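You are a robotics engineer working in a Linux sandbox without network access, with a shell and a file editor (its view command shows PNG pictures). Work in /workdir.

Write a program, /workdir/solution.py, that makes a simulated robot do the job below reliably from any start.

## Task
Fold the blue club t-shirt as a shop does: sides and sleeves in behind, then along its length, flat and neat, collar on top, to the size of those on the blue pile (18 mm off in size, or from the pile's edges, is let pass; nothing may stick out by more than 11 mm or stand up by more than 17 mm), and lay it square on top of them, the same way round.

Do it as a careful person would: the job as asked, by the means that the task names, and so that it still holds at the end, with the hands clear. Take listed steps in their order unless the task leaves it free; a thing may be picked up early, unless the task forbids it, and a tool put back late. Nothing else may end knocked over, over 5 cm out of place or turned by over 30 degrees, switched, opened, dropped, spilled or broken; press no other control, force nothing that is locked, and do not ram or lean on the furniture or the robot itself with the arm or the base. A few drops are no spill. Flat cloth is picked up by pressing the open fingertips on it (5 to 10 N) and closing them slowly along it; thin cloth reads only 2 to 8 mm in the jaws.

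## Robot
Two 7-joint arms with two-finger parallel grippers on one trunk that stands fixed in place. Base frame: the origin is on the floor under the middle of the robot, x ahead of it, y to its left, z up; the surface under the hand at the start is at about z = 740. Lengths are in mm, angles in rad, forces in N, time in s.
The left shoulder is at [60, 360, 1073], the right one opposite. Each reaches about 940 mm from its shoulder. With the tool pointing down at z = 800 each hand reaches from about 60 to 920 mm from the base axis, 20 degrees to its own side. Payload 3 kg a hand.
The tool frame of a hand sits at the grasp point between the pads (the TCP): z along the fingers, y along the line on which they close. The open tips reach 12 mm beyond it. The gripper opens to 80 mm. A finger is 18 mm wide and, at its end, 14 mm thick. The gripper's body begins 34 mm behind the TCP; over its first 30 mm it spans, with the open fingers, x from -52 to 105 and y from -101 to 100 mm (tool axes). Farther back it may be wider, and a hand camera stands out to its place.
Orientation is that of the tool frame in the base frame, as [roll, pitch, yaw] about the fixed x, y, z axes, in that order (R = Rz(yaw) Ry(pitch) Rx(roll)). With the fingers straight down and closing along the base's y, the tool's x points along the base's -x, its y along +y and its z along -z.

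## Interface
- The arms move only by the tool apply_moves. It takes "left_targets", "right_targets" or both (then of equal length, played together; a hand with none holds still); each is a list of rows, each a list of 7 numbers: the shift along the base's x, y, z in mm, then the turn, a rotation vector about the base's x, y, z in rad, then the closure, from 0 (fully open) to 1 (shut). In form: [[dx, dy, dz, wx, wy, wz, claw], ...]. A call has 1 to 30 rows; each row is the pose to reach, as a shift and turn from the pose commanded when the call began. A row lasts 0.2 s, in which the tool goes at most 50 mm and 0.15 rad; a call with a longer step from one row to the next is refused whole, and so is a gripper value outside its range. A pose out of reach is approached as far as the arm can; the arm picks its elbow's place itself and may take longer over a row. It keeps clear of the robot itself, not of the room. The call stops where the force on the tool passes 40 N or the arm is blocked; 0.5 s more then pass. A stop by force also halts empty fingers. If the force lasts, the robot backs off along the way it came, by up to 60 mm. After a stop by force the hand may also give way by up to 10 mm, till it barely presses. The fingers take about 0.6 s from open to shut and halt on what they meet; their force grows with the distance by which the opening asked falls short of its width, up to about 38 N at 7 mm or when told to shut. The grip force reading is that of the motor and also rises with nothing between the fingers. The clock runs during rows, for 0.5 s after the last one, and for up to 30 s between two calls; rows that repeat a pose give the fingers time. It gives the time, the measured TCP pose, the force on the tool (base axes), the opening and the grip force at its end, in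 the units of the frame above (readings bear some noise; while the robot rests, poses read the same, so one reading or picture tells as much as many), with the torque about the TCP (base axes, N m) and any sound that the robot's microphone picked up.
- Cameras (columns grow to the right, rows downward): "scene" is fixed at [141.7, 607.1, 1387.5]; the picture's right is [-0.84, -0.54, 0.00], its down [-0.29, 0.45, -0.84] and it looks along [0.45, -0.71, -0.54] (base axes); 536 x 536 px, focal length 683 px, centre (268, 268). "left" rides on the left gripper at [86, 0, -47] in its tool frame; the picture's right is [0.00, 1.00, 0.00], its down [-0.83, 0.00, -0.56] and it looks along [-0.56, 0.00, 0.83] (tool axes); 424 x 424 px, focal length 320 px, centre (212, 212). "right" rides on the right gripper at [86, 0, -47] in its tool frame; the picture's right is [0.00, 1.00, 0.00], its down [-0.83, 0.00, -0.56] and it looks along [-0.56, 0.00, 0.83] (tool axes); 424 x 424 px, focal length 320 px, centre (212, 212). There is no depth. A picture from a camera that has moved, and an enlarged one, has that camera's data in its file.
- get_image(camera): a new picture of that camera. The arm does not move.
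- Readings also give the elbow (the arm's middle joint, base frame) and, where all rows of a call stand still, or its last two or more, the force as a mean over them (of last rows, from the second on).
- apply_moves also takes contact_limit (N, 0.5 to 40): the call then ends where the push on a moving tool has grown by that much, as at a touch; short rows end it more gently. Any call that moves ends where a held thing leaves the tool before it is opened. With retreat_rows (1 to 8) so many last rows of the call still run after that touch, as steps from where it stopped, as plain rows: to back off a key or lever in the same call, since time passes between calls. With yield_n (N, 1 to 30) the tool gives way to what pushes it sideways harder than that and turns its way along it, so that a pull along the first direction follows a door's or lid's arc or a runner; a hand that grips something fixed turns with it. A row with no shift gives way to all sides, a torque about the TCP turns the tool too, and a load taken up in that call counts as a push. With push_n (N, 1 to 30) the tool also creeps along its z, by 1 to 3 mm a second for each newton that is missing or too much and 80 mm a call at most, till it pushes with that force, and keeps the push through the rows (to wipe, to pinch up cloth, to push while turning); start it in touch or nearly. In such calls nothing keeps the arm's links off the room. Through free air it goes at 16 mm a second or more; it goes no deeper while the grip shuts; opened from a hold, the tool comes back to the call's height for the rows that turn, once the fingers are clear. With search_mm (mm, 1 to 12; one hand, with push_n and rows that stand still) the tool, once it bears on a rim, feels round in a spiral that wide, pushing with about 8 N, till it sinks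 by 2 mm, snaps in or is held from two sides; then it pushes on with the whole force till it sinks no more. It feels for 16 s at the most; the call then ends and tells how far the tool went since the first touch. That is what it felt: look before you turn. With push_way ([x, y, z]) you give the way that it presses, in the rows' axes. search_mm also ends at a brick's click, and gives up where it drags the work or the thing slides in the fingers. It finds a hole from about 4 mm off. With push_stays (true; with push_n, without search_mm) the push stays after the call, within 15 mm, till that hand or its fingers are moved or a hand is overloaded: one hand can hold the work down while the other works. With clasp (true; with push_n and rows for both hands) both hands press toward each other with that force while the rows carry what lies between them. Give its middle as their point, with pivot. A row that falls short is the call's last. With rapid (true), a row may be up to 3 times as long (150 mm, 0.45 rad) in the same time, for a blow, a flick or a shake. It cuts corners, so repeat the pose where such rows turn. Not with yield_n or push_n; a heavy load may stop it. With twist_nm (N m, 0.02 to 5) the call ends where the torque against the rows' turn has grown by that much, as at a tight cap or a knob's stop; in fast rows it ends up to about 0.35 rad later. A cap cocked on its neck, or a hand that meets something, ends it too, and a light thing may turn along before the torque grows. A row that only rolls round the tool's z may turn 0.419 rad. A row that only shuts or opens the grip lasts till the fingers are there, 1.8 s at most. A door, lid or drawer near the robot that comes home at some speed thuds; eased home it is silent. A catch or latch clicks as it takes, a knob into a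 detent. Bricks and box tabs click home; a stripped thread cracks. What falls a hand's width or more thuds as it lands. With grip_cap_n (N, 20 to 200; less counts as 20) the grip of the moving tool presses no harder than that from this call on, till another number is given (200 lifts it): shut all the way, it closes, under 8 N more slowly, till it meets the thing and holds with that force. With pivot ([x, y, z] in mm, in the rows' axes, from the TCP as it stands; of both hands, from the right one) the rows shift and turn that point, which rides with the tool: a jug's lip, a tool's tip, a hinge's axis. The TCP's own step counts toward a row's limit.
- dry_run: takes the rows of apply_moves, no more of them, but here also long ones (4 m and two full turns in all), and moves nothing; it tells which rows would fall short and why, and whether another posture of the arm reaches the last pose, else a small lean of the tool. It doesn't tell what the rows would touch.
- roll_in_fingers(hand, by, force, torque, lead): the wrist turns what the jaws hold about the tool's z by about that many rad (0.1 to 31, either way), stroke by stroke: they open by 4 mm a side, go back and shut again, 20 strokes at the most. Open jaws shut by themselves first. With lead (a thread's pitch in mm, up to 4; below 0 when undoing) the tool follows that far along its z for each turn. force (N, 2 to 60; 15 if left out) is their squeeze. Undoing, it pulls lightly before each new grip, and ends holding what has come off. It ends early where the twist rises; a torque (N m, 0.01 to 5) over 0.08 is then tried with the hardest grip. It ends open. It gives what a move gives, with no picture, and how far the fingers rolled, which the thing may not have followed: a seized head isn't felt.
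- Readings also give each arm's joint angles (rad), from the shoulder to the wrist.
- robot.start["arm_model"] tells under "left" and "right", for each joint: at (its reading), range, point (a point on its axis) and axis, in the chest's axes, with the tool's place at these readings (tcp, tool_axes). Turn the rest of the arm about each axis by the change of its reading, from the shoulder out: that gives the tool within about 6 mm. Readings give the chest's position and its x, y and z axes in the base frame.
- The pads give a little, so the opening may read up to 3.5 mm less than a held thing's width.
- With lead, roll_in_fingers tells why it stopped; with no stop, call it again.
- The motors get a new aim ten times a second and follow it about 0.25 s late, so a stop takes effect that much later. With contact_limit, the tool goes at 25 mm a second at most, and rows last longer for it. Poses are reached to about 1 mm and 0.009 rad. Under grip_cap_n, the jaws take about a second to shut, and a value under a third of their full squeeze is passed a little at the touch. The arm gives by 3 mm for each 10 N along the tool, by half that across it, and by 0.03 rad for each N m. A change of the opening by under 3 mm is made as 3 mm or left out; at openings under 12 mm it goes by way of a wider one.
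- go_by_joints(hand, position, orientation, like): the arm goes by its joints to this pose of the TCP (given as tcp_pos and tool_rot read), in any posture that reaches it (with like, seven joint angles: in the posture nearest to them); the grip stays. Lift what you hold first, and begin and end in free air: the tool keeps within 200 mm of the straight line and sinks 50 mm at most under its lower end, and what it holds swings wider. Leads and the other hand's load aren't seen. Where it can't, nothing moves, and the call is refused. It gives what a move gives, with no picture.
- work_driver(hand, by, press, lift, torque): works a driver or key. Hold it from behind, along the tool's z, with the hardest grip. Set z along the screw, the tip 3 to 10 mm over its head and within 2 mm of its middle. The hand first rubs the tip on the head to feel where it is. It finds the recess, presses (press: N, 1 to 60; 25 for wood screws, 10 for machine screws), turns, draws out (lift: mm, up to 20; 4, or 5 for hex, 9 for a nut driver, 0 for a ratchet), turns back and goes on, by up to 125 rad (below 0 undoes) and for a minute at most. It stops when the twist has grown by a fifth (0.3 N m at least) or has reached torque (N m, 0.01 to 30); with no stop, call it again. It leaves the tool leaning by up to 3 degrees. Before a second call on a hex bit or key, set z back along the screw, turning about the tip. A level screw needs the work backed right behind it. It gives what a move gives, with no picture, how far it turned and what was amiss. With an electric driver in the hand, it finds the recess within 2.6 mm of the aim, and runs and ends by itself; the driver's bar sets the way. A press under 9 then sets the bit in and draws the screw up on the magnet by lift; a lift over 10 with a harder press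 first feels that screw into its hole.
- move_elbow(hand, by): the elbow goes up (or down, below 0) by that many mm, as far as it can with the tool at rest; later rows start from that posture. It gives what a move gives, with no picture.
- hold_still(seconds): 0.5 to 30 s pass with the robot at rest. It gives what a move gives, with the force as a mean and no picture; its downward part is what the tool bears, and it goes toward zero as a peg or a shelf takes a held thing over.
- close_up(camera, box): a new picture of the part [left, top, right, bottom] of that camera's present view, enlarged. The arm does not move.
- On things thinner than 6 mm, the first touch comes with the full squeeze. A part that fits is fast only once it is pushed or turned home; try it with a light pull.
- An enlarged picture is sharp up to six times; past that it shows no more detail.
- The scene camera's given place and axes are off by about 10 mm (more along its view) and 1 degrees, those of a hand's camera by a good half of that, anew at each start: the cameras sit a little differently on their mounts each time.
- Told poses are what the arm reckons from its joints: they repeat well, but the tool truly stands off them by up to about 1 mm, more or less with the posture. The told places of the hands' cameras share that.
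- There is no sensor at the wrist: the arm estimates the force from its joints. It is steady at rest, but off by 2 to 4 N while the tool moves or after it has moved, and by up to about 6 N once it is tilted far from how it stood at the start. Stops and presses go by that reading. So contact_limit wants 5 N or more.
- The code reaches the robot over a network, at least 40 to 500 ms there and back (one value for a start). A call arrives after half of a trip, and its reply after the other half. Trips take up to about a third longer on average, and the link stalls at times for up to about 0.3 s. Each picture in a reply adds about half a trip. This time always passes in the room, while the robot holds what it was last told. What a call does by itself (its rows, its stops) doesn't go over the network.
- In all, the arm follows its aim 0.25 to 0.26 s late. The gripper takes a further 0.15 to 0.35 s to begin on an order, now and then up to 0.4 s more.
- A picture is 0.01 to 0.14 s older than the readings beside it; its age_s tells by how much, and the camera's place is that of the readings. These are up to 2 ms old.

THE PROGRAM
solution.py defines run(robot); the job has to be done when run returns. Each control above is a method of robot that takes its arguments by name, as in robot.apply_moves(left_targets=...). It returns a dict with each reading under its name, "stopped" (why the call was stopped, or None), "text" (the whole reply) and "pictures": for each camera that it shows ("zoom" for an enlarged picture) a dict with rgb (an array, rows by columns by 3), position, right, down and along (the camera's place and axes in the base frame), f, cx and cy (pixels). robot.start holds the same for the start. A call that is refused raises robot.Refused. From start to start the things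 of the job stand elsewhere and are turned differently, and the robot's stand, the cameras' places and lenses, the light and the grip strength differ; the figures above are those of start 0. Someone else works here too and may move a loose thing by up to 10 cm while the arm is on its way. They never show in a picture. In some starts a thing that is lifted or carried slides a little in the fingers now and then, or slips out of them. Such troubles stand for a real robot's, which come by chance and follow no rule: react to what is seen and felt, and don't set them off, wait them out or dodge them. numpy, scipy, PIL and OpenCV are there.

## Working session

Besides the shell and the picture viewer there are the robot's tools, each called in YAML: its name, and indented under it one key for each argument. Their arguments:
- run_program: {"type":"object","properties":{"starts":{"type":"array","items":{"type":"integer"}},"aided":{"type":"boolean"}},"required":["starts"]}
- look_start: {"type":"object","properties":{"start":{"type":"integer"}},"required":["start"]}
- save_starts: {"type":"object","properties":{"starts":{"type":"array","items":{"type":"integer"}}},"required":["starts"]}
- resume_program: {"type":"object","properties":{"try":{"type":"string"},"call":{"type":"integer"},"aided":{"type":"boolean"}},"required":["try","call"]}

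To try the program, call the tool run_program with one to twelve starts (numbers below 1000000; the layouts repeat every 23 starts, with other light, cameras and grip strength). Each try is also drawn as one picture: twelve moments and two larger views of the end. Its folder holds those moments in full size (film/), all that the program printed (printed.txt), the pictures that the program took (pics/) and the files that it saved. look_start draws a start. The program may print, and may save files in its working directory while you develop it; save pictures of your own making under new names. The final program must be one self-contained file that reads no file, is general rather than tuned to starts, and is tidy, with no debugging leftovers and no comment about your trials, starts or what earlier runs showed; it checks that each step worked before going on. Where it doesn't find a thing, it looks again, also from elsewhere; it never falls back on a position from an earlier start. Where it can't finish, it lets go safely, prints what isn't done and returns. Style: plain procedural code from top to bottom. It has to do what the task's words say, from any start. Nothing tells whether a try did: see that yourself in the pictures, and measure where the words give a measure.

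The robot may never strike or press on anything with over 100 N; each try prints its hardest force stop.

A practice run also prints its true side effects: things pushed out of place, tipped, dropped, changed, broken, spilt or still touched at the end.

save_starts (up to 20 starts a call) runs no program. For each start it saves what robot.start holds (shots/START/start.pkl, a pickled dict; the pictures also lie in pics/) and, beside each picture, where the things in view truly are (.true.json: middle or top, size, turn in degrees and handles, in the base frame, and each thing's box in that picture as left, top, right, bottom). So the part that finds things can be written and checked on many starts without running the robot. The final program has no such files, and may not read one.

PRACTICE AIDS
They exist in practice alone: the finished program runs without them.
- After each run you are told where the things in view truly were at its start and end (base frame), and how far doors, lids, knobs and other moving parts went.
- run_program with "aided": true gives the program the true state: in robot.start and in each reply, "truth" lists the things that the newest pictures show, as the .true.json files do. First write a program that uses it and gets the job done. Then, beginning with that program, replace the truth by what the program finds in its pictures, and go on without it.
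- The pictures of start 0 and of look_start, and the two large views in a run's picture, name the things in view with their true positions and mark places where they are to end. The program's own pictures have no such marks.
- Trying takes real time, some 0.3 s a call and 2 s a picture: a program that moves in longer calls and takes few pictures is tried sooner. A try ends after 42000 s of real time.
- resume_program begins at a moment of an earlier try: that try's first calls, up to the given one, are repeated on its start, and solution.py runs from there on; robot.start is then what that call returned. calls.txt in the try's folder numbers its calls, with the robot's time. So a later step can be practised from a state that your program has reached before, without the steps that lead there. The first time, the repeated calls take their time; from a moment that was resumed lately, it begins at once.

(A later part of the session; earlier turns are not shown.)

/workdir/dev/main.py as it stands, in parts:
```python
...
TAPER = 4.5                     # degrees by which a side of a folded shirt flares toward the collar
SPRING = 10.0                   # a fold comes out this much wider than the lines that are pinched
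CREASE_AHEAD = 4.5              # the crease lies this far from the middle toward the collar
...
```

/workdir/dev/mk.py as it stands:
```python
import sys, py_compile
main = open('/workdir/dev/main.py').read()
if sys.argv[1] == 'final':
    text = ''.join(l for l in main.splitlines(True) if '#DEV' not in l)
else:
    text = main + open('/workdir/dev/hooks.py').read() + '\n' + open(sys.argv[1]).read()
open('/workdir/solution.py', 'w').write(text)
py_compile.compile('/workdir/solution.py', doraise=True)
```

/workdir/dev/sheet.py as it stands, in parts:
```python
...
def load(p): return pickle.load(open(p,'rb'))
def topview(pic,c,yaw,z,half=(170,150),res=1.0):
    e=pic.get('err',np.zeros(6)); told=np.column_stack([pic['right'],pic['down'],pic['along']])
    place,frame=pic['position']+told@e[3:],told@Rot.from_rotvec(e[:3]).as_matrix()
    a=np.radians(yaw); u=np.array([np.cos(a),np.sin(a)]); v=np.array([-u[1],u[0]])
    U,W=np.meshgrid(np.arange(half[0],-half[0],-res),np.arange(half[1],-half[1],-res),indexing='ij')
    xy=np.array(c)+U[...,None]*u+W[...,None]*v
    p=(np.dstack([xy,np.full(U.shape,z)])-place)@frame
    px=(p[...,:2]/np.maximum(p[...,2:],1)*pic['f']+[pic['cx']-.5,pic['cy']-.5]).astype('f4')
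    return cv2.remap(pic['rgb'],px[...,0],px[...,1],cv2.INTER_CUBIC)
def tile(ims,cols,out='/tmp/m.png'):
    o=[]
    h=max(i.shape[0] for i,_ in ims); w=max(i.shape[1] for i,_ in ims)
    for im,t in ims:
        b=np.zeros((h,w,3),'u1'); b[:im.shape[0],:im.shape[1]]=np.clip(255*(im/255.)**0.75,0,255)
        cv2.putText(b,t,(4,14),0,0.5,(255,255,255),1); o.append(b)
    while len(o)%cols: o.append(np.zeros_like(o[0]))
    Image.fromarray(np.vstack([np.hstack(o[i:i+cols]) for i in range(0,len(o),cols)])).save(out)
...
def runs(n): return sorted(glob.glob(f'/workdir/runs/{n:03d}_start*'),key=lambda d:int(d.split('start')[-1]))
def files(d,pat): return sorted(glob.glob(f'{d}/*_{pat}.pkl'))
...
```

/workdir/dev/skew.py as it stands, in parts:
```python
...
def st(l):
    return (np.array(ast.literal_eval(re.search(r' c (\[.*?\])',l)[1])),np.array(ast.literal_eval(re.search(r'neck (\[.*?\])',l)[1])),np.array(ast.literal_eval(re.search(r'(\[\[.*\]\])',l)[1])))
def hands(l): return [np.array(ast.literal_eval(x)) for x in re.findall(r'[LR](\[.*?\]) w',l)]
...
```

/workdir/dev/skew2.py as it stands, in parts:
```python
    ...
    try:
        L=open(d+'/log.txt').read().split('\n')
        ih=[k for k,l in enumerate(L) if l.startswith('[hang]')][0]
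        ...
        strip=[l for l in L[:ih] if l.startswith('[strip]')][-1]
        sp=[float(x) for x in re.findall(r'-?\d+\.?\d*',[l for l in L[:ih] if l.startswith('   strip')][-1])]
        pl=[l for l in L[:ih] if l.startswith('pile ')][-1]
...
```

run_program:
  starts: [512,513,514,515,516,517,518,519,520,521,522,523]

```text
start 512: the program ran to its end; ended at 269 s after 128 calls; force stops 0; side effects: none; picture: runs/028_start512/film.png
truly, at the start (base frame, mm): blue club t-shirt middle [513.0, -98.0, 742.0], its own corners (two of the hem, then the upper outer ends) [[258.0, 91.0, 742.0], [249.0, -274.0, 743.0], [633.0, -376.0, 743.0], [647.0, 173.0, 743.0]], the middle of its top edge [737.0, -104.0, 742.0], 100% lying open; folded blue t-shirt middle [545.0, -524.0, 771.0], turned -82.0 degrees; folded blue t-shirt middle [557.0, -513.0, 750.0], turned -84.0 degrees
truly, at the end (base frame, mm): blue club t-shirt middle [535.0, -532.0, 793.0], its own corners (two of the hem, then the upper outer ends) [[662.0, -490.0, 792.0], [646.0, -543.0, 790.0], [569.0, -475.0, 796.0], [577.0, -504.0, 790.0]], the middle of its top edge [650.0, -510.0, 796.0], 27% lying open; address label middle [530.0, -750.0, 815.0], turned -90.0 degrees; folded blue t-shirt middle [549.0, -528.0, 771.0], turned -81.0 degrees; label feeder middle [556.0, -750.0, 777.0], turned -90.0 degrees; folded blue t-shirt middle [561.0, -525.0, 750.0], turned -82.0 degrees; green wheel box middle [408.0, -755.0, 760.0], turned -90.0 degrees; red motor box middle [308.0, -712.0, 764.0], turned -90.0 degrees
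truly, parts that move: brown carton left top flap turns from 90 (shut) to 0 (open) degrees: 0 at the start, 0 to 0 on the way, 0 at the end; brown carton left wall turns from 90 (shut) to 0 (open) degrees: 2 at the start, 2 to 2 on the way, 2 at the end; brown carton front top flap turns from 90 (shut) to 0 (open) degrees: 0 at the start, 0 to 0 on the way, 0 at the end; brown carton left bottom flap turns from 90 (shut) to 0 (open) degrees: 0 at the start, 0 to 0 on the way, 0 at the end; brown carton front bottom flap turns from 90 (shut) to 0 (open) degrees: 0 at the start, 0 to 0 on the way, 0 at the end

start 513: the program ran to its end; ended at 250 s after 121 calls; force stops 0; side effects: none; picture: runs/028_start513/film.png
truly, at the start (base frame, mm): blue club t-shirt middle [547.0, 45.0, 742.0], its own corners (two of the hem, then the upper outer ends) [[332.0, 279.0, 742.0], [254.0, -78.0, 743.0], [612.0, -250.0, 743.0], [729.0, 286.0, 743.0]], the middle of its top edge [766.0, -3.0, 742.0], 100% lying open; folded blue t-shirt middle [603.0, -426.0, 771.0], turned -98.0 degrees; folded blue t-shirt middle [613.0, -430.0, 750.0], turned -100.0 degrees
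truly, at the end (base frame, mm): blue club t-shirt middle [594.0, -430.0, 794.0], its own corners (two of the hem, then the upper outer ends) [[739.0, -374.0, 798.0], [708.0, -495.0, 792.0], [648.0, -395.0, 802.0], [643.0, -410.0, 786.0]], the middle of its top edge [706.0, -450.0, 788.0], 27% lying open; folded blue t-shirt middle [603.0, -428.0, 771.0], turned -97.0 degrees; address label middle [530.0, -700.0, 815.0], turned -90.0 degrees; folded blue t-shirt middle [610.0, -440.0, 750.0], turned -98.0 degrees; label feeder middle [556.0, -700.0, 777.0], turned -90.0 degrees; green wheel box middle [408.0, -705.0, 760.0], turned -90.0 degrees
truly, parts that move: brown carton left wall turns from 90 (shut) to 0 (open) degrees: 2 at the start, 2 to 2 on the way, 2 at the end; brown carton left top flap turns from 90 (shut) to 0 (open) degrees: 0 at the start, 0 to 0 on the way, 0 at the end; brown carton left bottom flap turns from 90 (shut) to 0 (open) degrees: 0 at the start, 0 to 0 on the way, 0 at the end; brown carton front top flap turns from 90 (shut) to 0 (open) degrees: 0 at the start, 0 to 0 on the way, 0 at the end; brown carton front bottom flap turns from 90 (shut) to 0 (open) degrees: 0 at the start, 0 to 0 on the way, 0 at the end

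start 514: the program ran to its end; ended at 251 s after 122 calls; force stops 0; side effects: none; picture: runs/028_start514/film.png
truly, at the start (base frame, mm): blue club t-shirt middle [531.0, 41.0, 742.0], its own corners (two of the hem, then the upper outer ends) [[263.0, 210.0, 742.0], [280.0, -154.0, 743.0], [671.0, -227.0, 743.0], [645.0, 321.0, 743.0]], the middle of its top edge [755.0, 51.0, 742.0], 100% lying open; folded blue t-shirt middle [595.0, -447.0, 771.0], turned -81.0 degrees; folded blue t-shirt middle [606.0, -434.0, 750.0], turned -83.0 degrees
truly, at the end (base frame, mm): blue club t-shirt middle [588.0, -457.0, 794.0], its own corners (two of the hem, then the upper outer ends) [[712.0, -423.0, 793.0], [710.0, -468.0, 794.0], [616.0, -396.0, 798.0], [634.0, -425.0, 791.0]], the middle of its top edge [706.0, -440.0, 797.0], 26% lying open; address label middle [530.0, -700.0, 815.0], turned -90.0 degrees; folded blue t-shirt middle [597.0, -453.0, 771.0], turned -81.0 degrees; folded blue t-shirt middle [608.0, -450.0, 750.0], turned -81.0 degrees; label feeder middle [556.0, -700.0, 777.0], turned -90.0 degrees; green wheel box middle [408.0, -705.0, 760.0], turned -90.0 degrees
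truly, parts that move: brown carton left wall turns from 90 (shut) to 0 (open) degrees: 2 at the start, 2 to 2 on the way, 2 at the end; brown carton left top flap turns from 90 (shut) to 0 (open) degrees: 0 at the start, 0 to 0 on the way, 0 at the end; brown carton front top flap turns from 90 (shut) to 0 (open) degrees: 0 at the start, 0 to 0 on the way, 0 at the end; brown carton left bottom flap turns from 90 (shut) to 0 (open) degrees: 0 at the start, 0 to 0 on the way, 0 at the end; brown carton front bottom flap turns from 90 (shut) to 0 (open) degrees: 0 at the start, 0 to 0 on the way, 0 at the end

start 515: the program ran to its end; ended at 272 s after 129 calls; force stops 0; side effects: none; picture: runs/028_start515/film.png
truly, at the start (base frame, mm): blue club t-shirt middle [538.0, -84.0, 742.0], its own corners (two of the hem, then the upper outer ends) [[297.0, 122.0, 742.0], [262.0, -241.0, 743.0], [639.0, -369.0, 743.0], [690.0, 178.0, 743.0]], the middle of its top edge [761.0, -105.0, 742.0], 100% lying open; folded blue t-shirt middle [677.0, -556.0, 771.0], turned -73.0 degrees; folded blue t-shirt middle [687.0, -543.0, 750.0], turned -76.0 degrees
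truly, at the end (base frame, mm): blue club t-shirt middle [679.0, -560.0, 794.0], its own corners (two of the hem, then the upper outer ends) [[787.0, -455.0, 789.0], [806.0, -558.0, 789.0], [713.0, -501.0, 803.0], [716.0, -542.0, 787.0]], the middle of its top edge [790.0, -525.0, 794.0], 27% lying open; folded blue t-shirt middle [681.0, -560.0, 771.0], turned -73.0 degrees; address label middle [530.0, -800.0, 815.0], turned -90.0 degrees; folded blue t-shirt middle [690.0, -557.0, 750.0], turned -74.0 degrees; label feeder middle [556.0, -800.0, 777.0], turned -90.0 degrees
truly, parts that move: brown carton left top flap turns from 90 (shut) to 0 (open) degrees: 0 at the start, 0 to 0 on the way, 0 at the end

start 516: the program ran to its end; ended at 282 s after 123 calls; force stops 0; side effects: none; picture: runs/028_start516/film.png
truly, at the start (base frame, mm): blue club t-shirt middle [556.0, -2.0, 742.0], its own corners (two of the hem, then the upper outer ends) [[290.0, 170.0, 742.0], [303.0, -194.0, 743.0], [693.0, -272.0, 743.0], [673.0, 276.0, 743.0]], the middle of its top edge [780.0, 6.0, 742.0], 100% lying open; folded blue t-shirt middle [550.0, -425.0, 771.0], turned -99.0 degrees; folded blue t-shirt middle [559.0, -430.0, 750.0], turned -102.0 degrees
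truly, at the end (base frame, mm): blue club t-shirt middle [545.0, -429.0, 793.0], its own corners (two of the hem, then the upper outer ends) [[678.0, -413.0, 791.0], [660.0, -475.0, 794.0], [612.0, -414.0, 798.0], [584.0, -435.0, 797.0]], the middle of its top edge [660.0, -440.0, 796.0], 28% lying open; address label middle [580.0, -700.0, 815.0], turned -90.0 degrees; folded blue t-shirt middle [550.0, -430.0, 771.0], turned -100.0 degrees; folded blue t-shirt middle [557.0, -443.0, 750.0], turned -100.0 degrees; label feeder middle [606.0, -700.0, 777.0], turned -90.0 degrees; green wheel box middle [458.0, -705.0, 760.0], turned -90.0 degrees; red motor box middle [358.0, -662.0, 764.0], turned -90.0 degrees
truly, parts that move: brown carton left top flap turns from 90 (shut) to 0 (open) degrees: 0 at the start, 0 to 0 on the way, 0 at the end; brown carton left wall turns from 90 (shut) to 0 (open) degrees: 2 at the start, 2 to 2 on the way, 2 at the end; brown carton left bottom flap turns from 90 (shut) to 0 (open) degrees: 0 at the start, 0 to 0 on the way, 0 at the end; brown carton front bottom flap turns from 90 (shut) to 0 (open) degrees: 0 at the start, 0 to 0 on the way, 0 at the end

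start 517: the program ran to its end; ended at 258 s after 127 calls; force stops 0; side effects: none; picture: runs/028_start517/film.png
truly, at the start (base frame, mm): blue club t-shirt middle [555.0, -64.0, 742.0], its own corners (two of the hem, then the upper outer ends) [[330.0, 161.0, 742.0], [268.0, -199.0, 743.0], [633.0, -356.0, 743.0], [727.0, 185.0, 743.0]], the middle of its top edge [776.0, -102.0, 742.0], 100% lying open; folded blue t-shirt middle [565.0, -496.0, 771.0], turned -91.0 degrees; folded blue t-shirt middle [573.0, -493.0, 750.0], turned -93.0 degrees
truly, at the end (base frame, mm): blue club t-shirt middle [562.0, -498.0, 793.0], its own corners (two of the hem, then the upper outer ends) [[688.0, -423.0, 791.0], [680.0, -545.0, 792.0], [622.0, -472.0, 800.0], [614.0, -490.0, 788.0]], the middle of its top edge [679.0, -512.0, 790.0], 30% lying open; address label middle [530.0, -750.0, 815.0], turned -90.0 degrees; folded blue t-shirt middle [565.0, -501.0, 771.0], turned -91.0 degrees; label feeder middle [556.0, -750.0, 777.0], turned -90.0 degrees; folded blue t-shirt middle [573.0, -503.0, 750.0], turned -91.0 degrees; green wheel box middle [408.0, -755.0, 760.0], turned -90.0 degrees; red motor box middle [308.0, -712.0, 764.0], turned -90.0 degrees
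truly, parts that move: brown carton left top flap turns from 90 (shut) to 0 (open) degrees: 0 at the start, 0 to 0 on the way, 0 at the end; brown carton left wall turns from 90 (shut) to 0 (open) degrees: 2 at the start, 2 to 2 on the way, 2 at the end; brown carton front top flap turns from 90 (shut) to 0 (open) degrees: 0 at the start, 0 to 0 on the way, 0 at the end; brown carton left bottom flap turns from 90 (shut) to 0 (open) degrees: 0 at the start, 0 to 0 on the way, 0 at the end; brown carton front bottom flap turns from 90 (shut) to 0 (open) degrees: 0 at the start, 0 to 0 on the way, 0 at the end

start 518: the program ran to its end; ended at 275 s after 128 calls; force stops 0; side effects: none; picture: runs/028_start518/film.png
truly, at the start (base frame, mm): blue club t-shirt middle [535.0, 58.0, 742.0], its own corners (two of the hem, then the upper outer ends) [[308.0, 279.0, 742.0], [249.0, -81.0, 743.0], [616.0, -233.0, 743.0], [704.0, 308.0, 743.0]], the middle of its top edge [756.0, 22.0, 742.0], 100% lying open; folded blue t-shirt middle [697.0, -452.0, 771.0], turned -66.0 degrees; folded blue t-shirt middle [704.0, -443.0, 750.0], turned -69.0 degrees
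truly, at the end (base frame, mm): blue club t-shirt middle [688.0, -457.0, 793.0], its own corners (two of the hem, then the upper outer ends) [[776.0, -368.0, 787.0], [813.0, -437.0, 788.0], [711.0, -401.0, 802.0], [723.0, -432.0, 786.0]], the middle of its top edge [799.0, -409.0, 788.0], 28% lying open; folded blue t-shirt middle [701.0, -454.0, 771.0], turned -65.0 degrees; folded blue t-shirt middle [711.0, -455.0, 750.0], turned -66.0 degrees; address label middle [530.0, -700.0, 815.0], turned -90.0 degrees; label feeder middle [556.0, -700.0, 777.0], turned -90.0 degrees

start 519: the program ran to its end; ended at 275 s after 126 calls; force stops 0; side effects: none; picture: runs/028_start519/film.png
truly, at the start (base frame, mm): blue club t-shirt middle [576.0, -71.0, 742.0], its own corners (two of the hem, then the upper outer ends) [[300.0, 86.0, 742.0], [335.0, -277.0, 743.0], [729.0, -332.0, 743.0], [676.0, 214.0, 743.0]], the middle of its top edge [799.0, -49.0, 742.0], 100% lying open; folded blue t-shirt middle [645.0, -511.0, 771.0], turned -81.0 degrees; folded blue t-shirt middle [657.0, -499.0, 750.0], turned -84.0 degrees
truly, at the end (base frame, mm): blue club t-shirt middle [640.0, -516.0, 795.0], its own corners (two of the hem, then the upper outer ends) [[757.0, -461.0, 792.0], [765.0, -528.0, 791.0], [671.0, -456.0, 800.0], [687.0, -488.0, 798.0]], the middle of its top edge [758.0, -506.0, 792.0], 26% lying open; folded blue t-shirt middle [648.0, -514.0, 771.0], turned -82.0 degrees; address label middle [530.0, -750.0, 815.0], turned -90.0 degrees; folded blue t-shirt middle [659.0, -511.0, 750.0], turned -82.0 degrees; label feeder middle [556.0, -750.0, 777.0], turned -90.0 degrees; green wheel box middle [408.0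, -755.0, 760.0], turned -90.0 degrees
truly, parts that move: brown carton left top flap turns from 90 (shut) to 0 (open) degrees: 0 at the start, 0 to 0 on the way, 0 at the end; brown carton front top flap turns from 90 (shut) to 0 (open) degrees: 0 at the start, 0 to 0 on the way, 0 at the end

start 520: the program ran to its end; ended at 323 s after 141 calls; force stops 0; side effects: none; picture: runs/028_start520/film.png
truly, at the start (base frame, mm): blue club t-shirt middle [552.0, -4.0, 742.0], its own corners (two of the hem, then the upper outer ends) [[283.0, 164.0, 742.0], [303.0, -201.0, 743.0], [694.0, -271.0, 743.0], [664.0, 277.0, 743.0]], the middle of its top edge [776.0, 8.0, 742.0], 100% lying open; folded blue t-shirt middle [679.0, -449.0, 771.0], turned -101.0 degrees; folded blue t-shirt middle [689.0, -453.0, 750.0], turned -103.0 degrees
truly, at the end (base frame, mm): blue club t-shirt middle [669.0, -460.0, 792.0], its own corners (two of the hem, then the upper outer ends) [[783.0, -439.0, 788.0], [774.0, -545.0, 795.0], [726.0, -462.0, 789.0], [722.0, -431.0, 790.0]], the middle of its top edge [794.0, -474.0, 783.0], 30% lying open; folded blue t-shirt middle [685.0, -455.0, 771.0], turned -98.0 degrees; folded blue t-shirt middle [693.0, -470.0, 750.0], turned -101.0 degrees; address label middle [530.0, -700.0, 815.0], turned -90.0 degrees; label feeder middle [556.0, -700.0, 777.0], turned -90.0 degrees
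truly, parts that move: brown carton left top flap turns from 90 (shut) to 0 (open) degrees: 0 at the start, 0 to 0 on the way, 0 at the end; brown carton front top flap turns from 90 (shut) to 0 (open) degrees: 0 at the start, 0 to 0 on the way, 0 at the end; brown carton left wall turns from 90 (shut) to 0 (open) degrees: 2 at the start, 2 to 2 on the way, 2 at the end

start 521: the program ran to its end; ended at 264 s after 127 calls; force stops 0; side effects: none; picture: runs/028_start521/film.png
truly, at the start (base frame, mm): blue club t-shirt middle [544.0, -20.0, 742.0], its own corners (two of the hem, then the upper outer ends) [[264.0, 131.0, 742.0], [308.0, -232.0, 743.0], [703.0, -277.0, 743.0], [637.0, 268.0, 743.0]], the middle of its top edge [766.0, 7.0, 742.0], 100% lying open; folded blue t-shirt middle [676.0, -491.0, 771.0], turned -97.0 degrees; folded blue t-shirt middle [685.0, -494.0, 750.0], turned -100.0 degrees
truly, at the end (base frame, mm): blue club t-shirt middle [669.0, -493.0, 793.0], its own corners (two of the hem, then the upper outer ends) [[804.0, -437.0, 793.0], [789.0, -535.0, 789.0], [707.0, -428.0, 795.0], [711.0, -485.0, 786.0]], the middle of its top edge [789.0, -513.0, 791.0], 27% lying open; folded blue t-shirt middle [682.0, -494.0, 771.0], turned -95.0 degrees; folded blue t-shirt middle [690.0, -506.0, 750.0], turned -97.0 degrees; address label middle [530.0, -750.0, 815.0], turned -90.0 degrees; label feeder middle [556.0, -750.0, 777.0], turned -90.0 degrees
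truly, parts that move: brown carton left top flap turns from 90 (shut) to 0 (open) degrees: 0 at the start, 0 to 0 on the way, 0 at the end; brown carton front top flap turns from 90 (shut) to 0 (open) degrees: 0 at the start, 0 to 0 on the way, 0 at the end; brown carton left wall turns from 90 (shut) to 0 (open) degrees: 2 at the start, 2 to 2 on the way, 2 at the end

start 522: the program ran to its end; ended at 247 s after 125 calls; force stops 0; side effects: none; picture: runs/028_start522/film.png
truly, at the start (base frame, mm): blue club t-shirt middle [525.0, 3.0, 742.0], its own corners (two of the hem, then the upper outer ends) [[260.0, 178.0, 742.0], [271.0, -187.0, 743.0], [661.0, -267.0, 743.0], [643.0, 282.0, 743.0]], the middle of its top edge [749.0, 11.0, 742.0], 100% lying open; folded blue t-shirt middle [697.0, -409.0, 771.0], turned -87.0 degrees; folded blue t-shirt middle [708.0, -403.0, 750.0], turned -89.0 degrees
truly, at the end (base frame, mm): blue club t-shirt middle [693.0, -418.0, 794.0], its own corners (two of the hem, then the upper outer ends) [[825.0, -315.0, 792.0], [817.0, -465.0, 793.0], [728.0, -370.0, 802.0], [743.0, -413.0, 787.0]], the middle of its top edge [812.0, -410.0, 790.0], 28% lying open; folded blue t-shirt middle [699.0, -415.0, 771.0], turned -85.0 degrees; folded blue t-shirt middle [711.0, -416.0, 750.0], turned -86.0 degrees; address label middle [530.0, -650.0, 815.0], turned -90.0 degrees; label feeder middle [556.0, -650.0, 777.0], turned -90.0 degrees
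truly, parts that move: brown carton left top flap turns from 90 (shut) to 0 (open) degrees: 0 at the start, 0 to 0 on the way, 0 at the end; brown carton front top flap turns from 90 (shut) to 0 (open) degrees: 0 at the start, 0 to 0 on the way, 0 at the end

start 523: the program ran to its end; ended at 243 s after 123 calls; force stops 0; side effects: none; picture: runs/028_start523/film.png
truly, at the start (base frame, mm): blue club t-shirt middle [544.0, 9.0, 742.0], its own corners (two of the hem, then the upper outer ends) [[277.0, 180.0, 742.0], [292.0, -184.0, 743.0], [682.0, -260.0, 743.0], [660.0, 288.0, 743.0]], the middle of its top edge [768.0, 18.0, 742.0], 100% lying open; folded blue t-shirt middle [665.0, -410.0, 771.0], turned -100.0 degrees; folded blue t-shirt middle [675.0, -415.0, 750.0], turned -102.0 degrees; address label middle [530.0, -650.0, 815.0], turned -90.0 degrees
truly, at the end (base frame, mm): blue club t-shirt middle [663.0, -415.0, 793.0], its own corners (two of the hem, then the upper outer ends) [[792.0, -403.0, 792.0], [784.0, -471.0, 792.0], [722.0, -396.0, 804.0], [716.0, -379.0, 796.0]], the middle of its top edge [777.0, -430.0, 800.0], 28% lying open; folded blue t-shirt middle [668.0, -414.0, 771.0], turned -98.0 degrees; address label middle [530.0, -650.0, 815.0], turned -90.0 degrees; folded blue t-shirt middle [676.0, -429.0, 750.0], turned -100.0 degrees; label feeder middle [556.0, -650.0, 777.0], turned -90.0 degrees
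truly, parts that move: brown carton left wall turns from 90 (shut) to 0 (open) degrees: 2 at the start, 2 to 2 on the way, 2 at the end; brown carton left top flap turns from 90 (shut) to 0 (open) degrees: 0 at the start, 0 to 0 on the way, 0 at the end; brown carton left bottom flap turns from 90 (shut) to 0 (open) degrees: 0 at the start, 0 to 0 on the way, 0 at the end; brown carton front top flap turns from 90 (shut) to 0 (open) degrees: 0 at the start, 0 to 0 on the way, 0 at the end
```

```bash
cd /workdir/dev; python judge.py 28 | cut -c1-140
```

```text
512 size 204x249 (pile 215x244) edges: crease +11 collar -6 left -6 right -4 turn -0.5 hover looks 5 
513 size 219x256 (pile 215x244) edges: crease +6 collar +6 left -7 right +11 turn -4.7 hover looks 5 
514 size 204x253 (pile 215x244) edges: crease +7 collar +2 left -6 right -5 turn -2.1 hover looks 5 
515 size 209x249 (pile 215x244) edges: crease -0 collar +5 left -3 right -2 turn -2.0 hover looks 5 
516 size 213x248 (pile 215x244) edges: crease +2 collar +3 left -2 right +1 turn -0.5 hover looks 5 
517 size 237x254 (pile 215x244) edges: crease +2 collar +8 left +15 right +7 turn +2.0 hover looks 5 
518 size 218x248 (pile 215x244) edges: crease +6 collar -2 left +6 right -3 turn +2.0 hover looks 5 
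519 size 209x251 (pile 215x244) edges: crease +4 collar +3 left -4 right -2 turn -2.4 hover looks 5 
520 size 228x249 (pile 215x244) edges: crease +10 collar -4 left -1 right +14 turn -2.6 hover looks 6 
521 size 209x249 (pile 215x244) edges: crease +7 collar -2 left -5 right -2 turn -0.0 hover looks 5 
522 size 220x256 (pile 215x244) edges: crease +5 collar +7 left +2 right +3 turn -0.1 hover looks 5 
523 size 223x248 (pile 215x244) edges: crease +2 collar +2 left -0 right +8 turn -3.0 hover looks 5 
```

View /tmp/m.png

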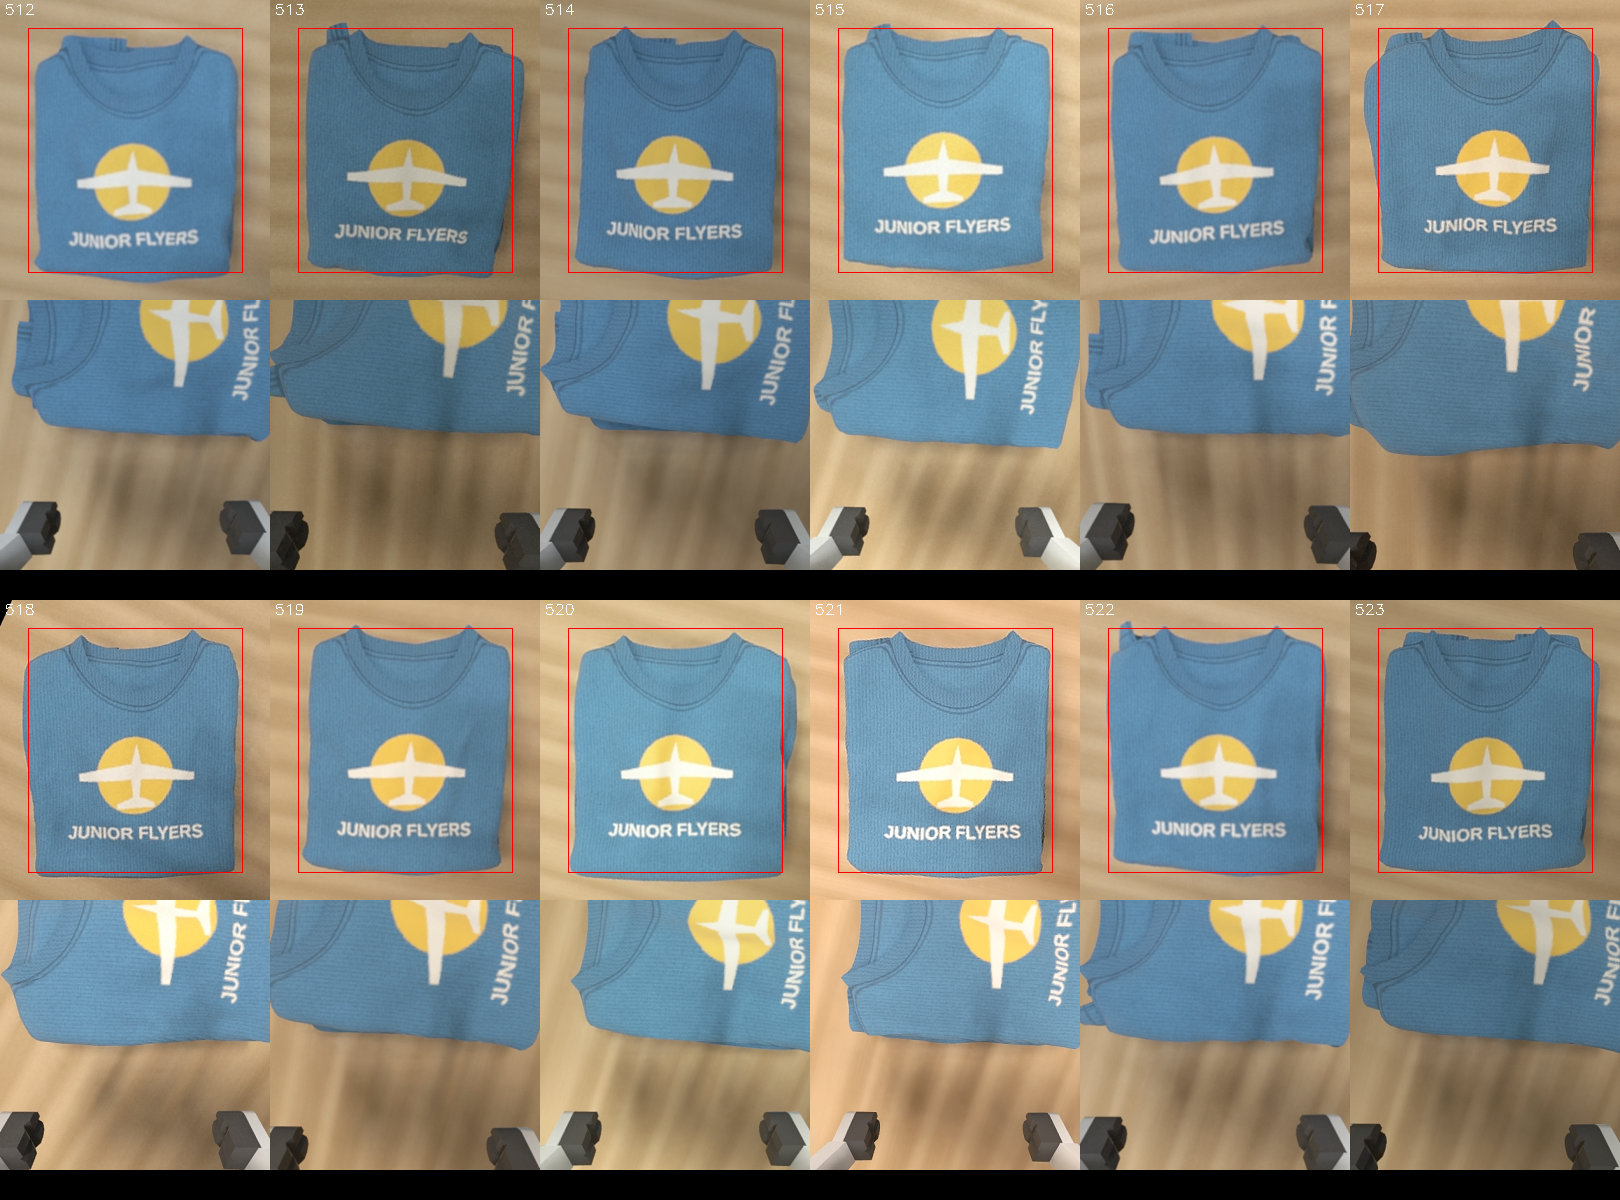

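```bash
cd /workdir/dev; python - <<'E'
import re,ast
from sheet import *
A=[]
for d in runs(24)[:4]:
    L=open(d+'/log.txt').read().split('\n')
    ih=[k for k,x in enumerate(L) if x.startswith('[hang]')][0]
    pl=[x for x in L[:ih] if x.startswith('pile ')][-1]
    P=ast.literal_eval(pl[pl.index('[(['):])[0]
    al=files(d,'*'); k=al.index(files(d,'hangS')[0]); f=[x for x in al[:k] if x.endswith('pile.pkl')][-1]
    im=topview(load(f),P[0][:2],P[1],772,(140,130),0.66).copy()
    cv2.rectangle(im,(int((130-107.5)/.66),int((140-122)/.66)),(int((130+107.5)/.66),int((140+122)/.66)),(255,0,0),1); A.append((im,d[-3:]))
tile(A,4)
E
```

```text
(no output)
```

View /tmp/m.png

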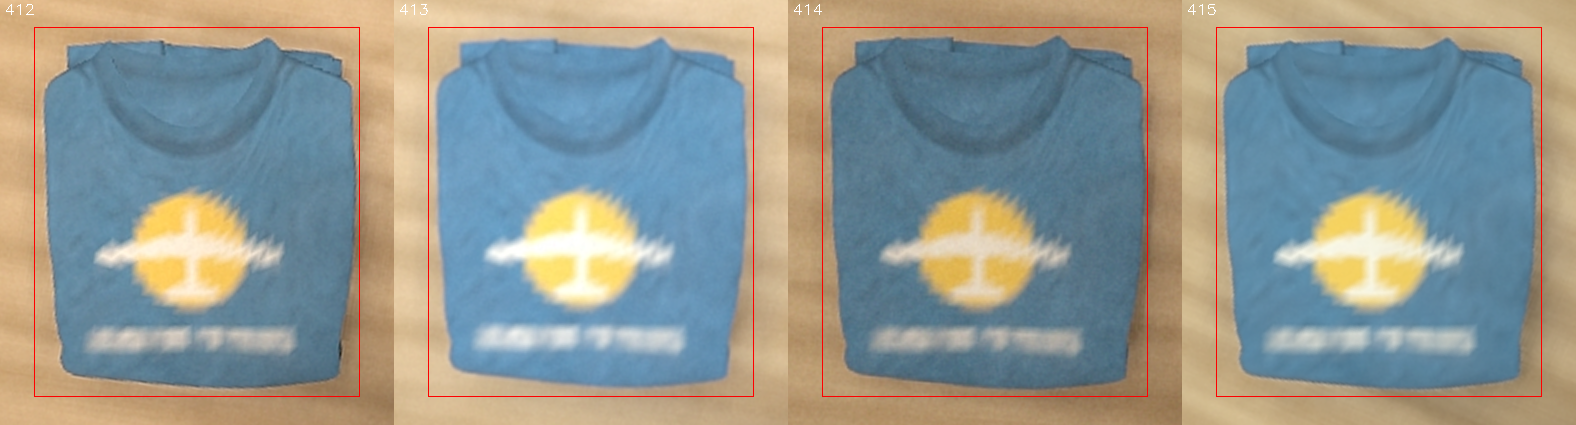

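```bash
cd /workdir/dev; cat > tri.py <<'E'
import re,ast
from sheet import *
def cam(p):
    e=p['err']; told=np.column_stack([p['right'],p['down'],p['along']])
    return p['position']+told@e[3:],told@Rot.from_rotvec(e[:3]).as_matrix()
def disc(p,c,yaw,z):
    im=topview(p,c,yaw,z,(110,110),0.5).astype('f4'); ok=topview(dict(p,rgb=np.ones_like(p['rgb'])*255),c,yaw,z,(110,110),0.5)[...,0]>250
    m=((im[...,0]-im[...,2])/(im[...,0]+im[...,2]+1)>0.33).astype('u1'); m=cv2.morphologyEx(m,cv2.MORPH_CLOSE,np.ones((61,61)))
    k=max(cv2.findContours(m,0,1)[0],key=cv2.contourArea); (x,y),r=cv2.minEnclosingCircle(k)
    return 110-y/2,110-x/2,r,ok[int(y),min(439,int(x+r+6))]
for d in runs(24)+runs(22):
    L=open(d+'/log.txt').read().split('\n')
    ih=[k for k,x in enumerate(L) if x.startswith('[hang]')][0]
    pl=[x for x in L[:ih] if x.startswith('pile ')][-1]
    P=ast.literal_eval(pl[pl.index('[(['):])[0]
    al=files(d,'*'); k=al.index(files(d,'hangS')[0]); f=[x for x in al[:k] if x.endswith('pile.pkl')][-1]; g=[x for x in al[:k] if x.endswith('shirt.pkl')][-1]
    a,b=load(f),load(g)
    try:
        D=np.array([np.subtract(disc(a,P[0][:2],P[1],z)[:2],disc(b,P[0][:2],P[1],z)[:2])[1] for z in (750,780)])
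        print(d[-3:],np.round(disc(a,P[0][:2],P[1],780),1),np.round(disc(b,P[0][:2],P[1],780),1),'z of print',round(750+30*D[0]/(D[0]-D[1]),1),'cam z',cam(a)[0][2].round(),a['f'].__round__(1))
    except Exception as e: print(d[-3:],e)
E
python tri.py
```

```text
412 [-25.    3.8  72.4   1. ] [-26.7  10.7  74.1   0. ] z of print 770.8 cam z 1193.0 319.6
413 [-23.9   6.4  70.2   1. ] [-25.   12.6  71.6   0. ] z of print 770.9 cam z 1188.0 319.6
414 [-24.6   4.9  73.2   1. ] [-27.5  10.6  75.2   0. ] z of print 772.1 cam z 1175.0 319.6
415 [-25.2   5.7  71.1   1. ] [-27.6   8.9  70.8   0. ] z of print 775.5 cam z 1186.0 319.6
416 [-25.4   5.3  70.4   1. ] [-31.2   8.3  75.1   0. ] z of print 776.2 cam z 1183.0 319.6
417 [-25.7   4.2  70.6   1. ] [-24.6  12.3  69.2   0. ] z of print 767.9 cam z 1197.0 319.6
418 [-25.2   3.9  71.    1. ] [-24.5  11.5  72.1   0. ] z of print 769.5 cam z 1189.0 319.6
419 [-25.6   4.4  70.2   1. ] [-24.2  27.2  61.    0. ] z of print 790.3 cam z 1189.0 319.6
420 [-26.1   5.9  72.3   1. ] [-26.5  11.2  72.4   0. ] z of print 772.3 cam z 1189.0 319.6
421 [-23.4   5.8  70.3   1. ] [-24.2  10.2  71.3   0. ] z of print 773.7 cam z 1183.0 319.6
422 [-24.1   4.2  72.1   1. ] [-27.9  11.3  71.6   0. ] z of print 770.1 cam z 1189.0 319.6
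423 [-24.9   4.3  70.1   1. ] [-21.9   9.4  72.6   0. ] z of print 772.7 cam z 1190.0 319.6
400 [-25.2   4.6  71.6   1. ] [-26.    9.1  74.6   0. ] z of print 773.4 cam z 1200.0 319.6
401 [-24.5   4.1  71.2   1. ] [-27.8   9.   71.1   0. ] z of print 772.7 cam z 1188.0 319.6
402 [-24.5   4.5  71.2   1. ] [-26.6   9.7  73.1   1. ] z of print 772.6 cam z 1188.0 319.6
403 [-25.5   3.7  71.4   1. ] [-23.3  12.2  70.2   0. ] z of print 767.6 cam z 1177.0 319.6
404 [-24.1   3.8  72.5   1. ] [-25.7   8.5  72.4   1. ] z of print 773.4 cam z 1194.0 319.6
405 [-25.2   4.8  72.6   1. ] [-25.1  13.7  67.6   0. ] z of print 768.7 cam z 1184.0 319.6
406 [-25.6   5.1  72.8   1. ] [-21.5   8.3  75.9   0. ] z of print 775.6 cam z 1192.0 319.6
407 [-25.    4.1  72.    1. ] [-28.5  10.8  73.9   0. ] z of print 771.5 cam z 1189.0 319.6
408 [-24.8   4.3  71.5   1. ] [-31.    9.8  71.8   1. ] z of print 772.4 cam z 1189.0 319.6
409 [-25.5   3.5  71.6   1. ] [-25.8  11.1  71.8   0. ] z of print 768.9 cam z 1179.0 319.6
410 [-26.3   5.1  72.4   1. ] [-25.   31.8  58.5   0. ] z of print 745.3 cam z 1182.0 319.6
411 [-25.7   4.2  71.    1. ] [-26.7   8.9  70.9   1. ] z of print 773.3 cam z 1183.0 319.6
```

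```bash
cd /workdir/dev; cat > tri2.py <<'E'
exec(open('tri.py').read().split('for d in runs')[0])
A=[]
for d in [x for x in runs(24) if x.endswith(('418','422'))]:
    L=open(d+'/log.txt').read().split('\n')
    ih=[k for k,x in enumerate(L) if x.startswith('[hang]')][0]
    pl=[x for x in L[:ih] if x.startswith('pile ')][-1]
    P=ast.literal_eval(pl[pl.index('[(['):])[0]
    al=files(d,'*'); k=al.index(files(d,'hangS')[0]); f=[x for x in al[:k] if x.endswith('pile.pkl')][-1]; sh=[x for x in al[:k] if x.endswith('shirt.pkl')]
    s=[float(x) for x in re.findall(r'-?\d+\.?\d*',[x for x in L if x.startswith('spread')][-1])]
    a=np.radians(s[2]); c=np.array(s[:2])+(497-122)*np.array([np.cos(a),np.sin(a)])
    first=[x for x in al[:al.index(files(d,'near')[0])] if x.endswith('shirt.pkl')][-1]
    print('spread disc',np.round(disc(load(first),c,s[2],744),1),'pile',np.round(disc(load(f),P[0][:2],P[1],772),1),cam(load(f))[0].round(),P)
    for p,cc,y,z in ((first,c,s[2],744),(f,P[0][:2],P[1],772),(sh[-1],P[0][:2],P[1],772),(files(d,'pile')[-1],None,None,797)):
        if cc is None:
            q=[x for x in L if x.startswith('pile ')][-1]; q=ast.literal_eval(q[q.index('[(['):])[0]; cc,y=q[0][:2],q[1]
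        im=topview(load(p),cc,y,z,(140,130),0.66).copy()
        cv2.rectangle(im,(int((130-107.5)/.66),int((140-122)/.66)),(int((130+107.5)/.66),int((140+122)/.66)),(255,0,0),1); A.append((im,d[-3:]))
tile(A,4)
E
python tri2.py
```

```text
spread disc [-26.3  -0.4  74.    1. ] pile [-25.4   4.8  72.4   1. ] [ 483. -172. 1189.] ([492, -128, 771], 4.0)
spread disc [-26.9  -0.1  74.6   1. ] pile [-24.4   5.1  73.4   1. ] [ 528. -173. 1189.] ([532, -128, 771], 8.0)
```

View /tmp/m.png

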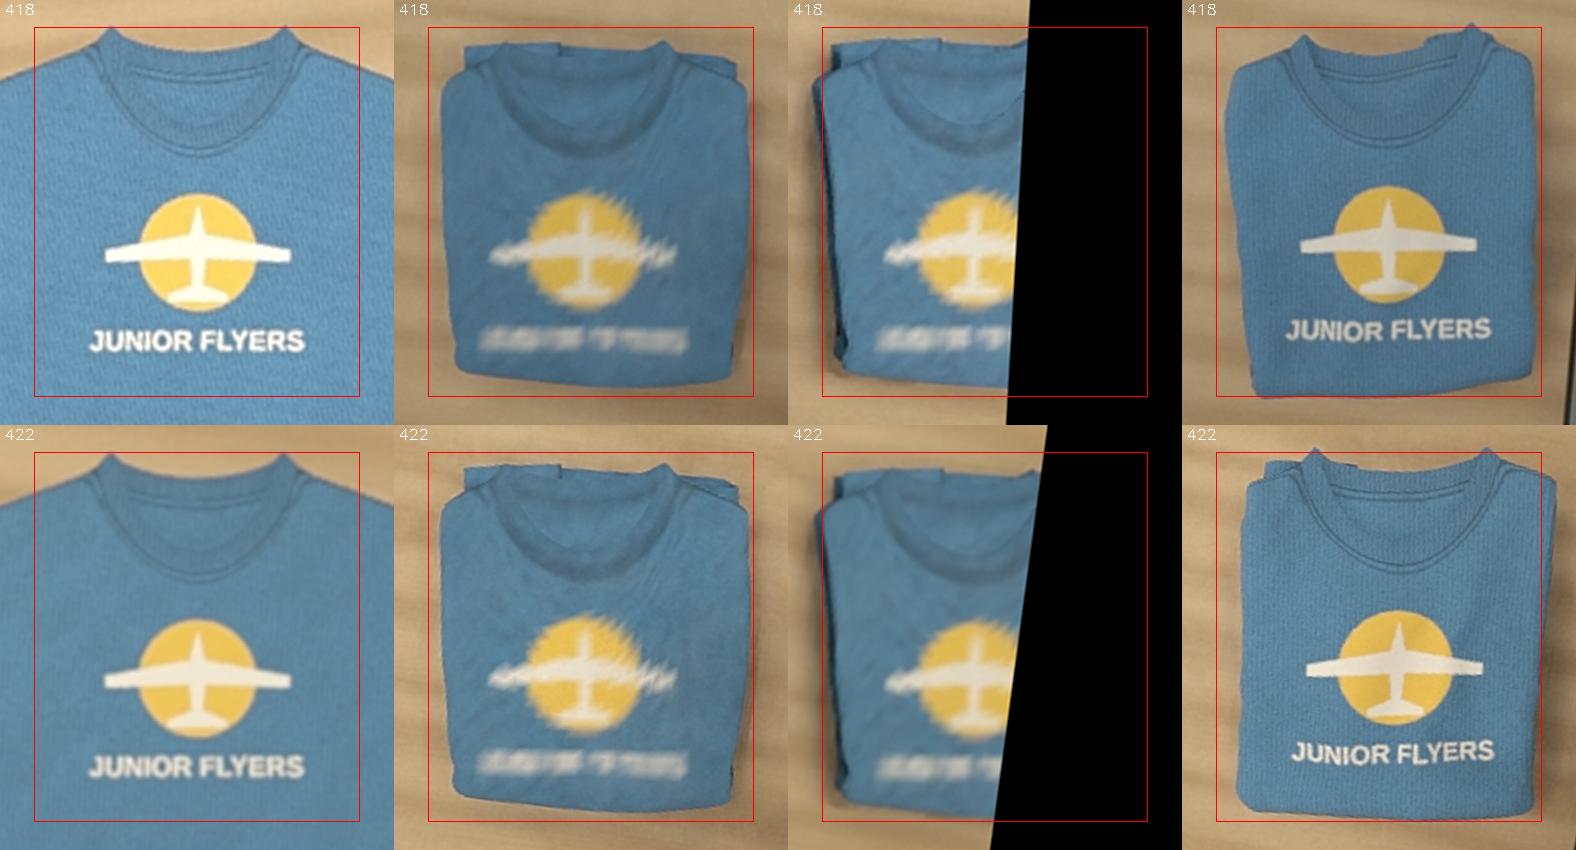

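```bash
cd /workdir/dev; python - <<'E'
import re,ast,numpy as np
from sheet import runs
exec(open('skew.py').read().split('R=[]')[0])
for n in (14,15,16,17,18,19,20,21,22,24):
    o=[];W=[];B=[];T=[]
    for d in runs(n):
        try:
            L=open(d+'/log.txt').read().split('\n')
            ih=[k for k,x in enumerate(L) if x.startswith('[hang]')][0]
            laid=[x for x in L[ih:] if x.startswith('[laid')][0]; h=hands(laid); v=(h[0]-h[1])[:2].astype(float); v/=np.linalg.norm(v)
            c,nk,C=st(laid); m=(h[0]+h[1])[:2]/2
            o.append(int((nk[:2]-m)@v))
            r=[float(x) for x in re.findall(r'-?\d+\.?\d*',[x for x in L if x.startswith('   strip')][-1])]; W.append(r[3])
            r=[float(x) for x in re.findall(r'-?\d+\.?\d*',[x for x in L if x.startswith(('   placed','   bundle'))][0])]; B.append(int(max(np.add(r[5:14],r[14:23]))))
        except Exception as e: pass
    print(n,'strip',np.round(np.mean(W)) if W else '', 'neck',o,'max width',B)
E
```

```text
14 strip 185.0 neck [-12, -14, -11, -9, -15] max width [233, 207, 207, 210, 211]
15 strip  neck [] max width []
16 strip 187.0 neck [-7, -1, -12, -7, 15] max width [207, 206, 214, 207, 226]
17 strip  neck [201, 59, 17, 91, 89, 255] max width []
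18 strip  neck [] max width []
19 strip  neck [] max width []
20 strip  neck [] max width []
21 strip 196.0 neck [-9, -14, -6, -11, -4, -7, 0, 2, -2, -1, -3, 0] max width [212, 215, 211, 211, 212, 208, 219, 204, 209, 216, 210, 220]
22 strip 194.0 neck [15, -4, -6, -10, -5, -16, -6, -8, -3, -11, -5, 0] max width [203, 201, 205, 208, 215, 220, 232, 208, 227, 214, 205, 227]
24 strip 196.0 neck [-34, -6, -7, -1, -7, -12, -3, -4, -5, -14, -13, -2] max width [227, 216, 220, 206, 214, 207, 207, 219, 215, 210, 208, 204]
```

```bash
cd /workdir/dev; cp main.py main_c10.py; sed -i 's/^SPRING = 10.0  /SPRING = 13.0  /' main.py; python mk.py final; diff main_final.py ../solution.py; timeout 500 python fake.py 3 | tail -2; md5sum ../solution.py
```

```text
38c38
< SPRING = 10.0                   # a fold comes out this much wider than the lines that are pinched
---
> SPRING = 13.0                   # a fold comes out this much wider than the lines that are pinched
end
dcda88f31ba994cde00c197af2015480  ../solution.py
```

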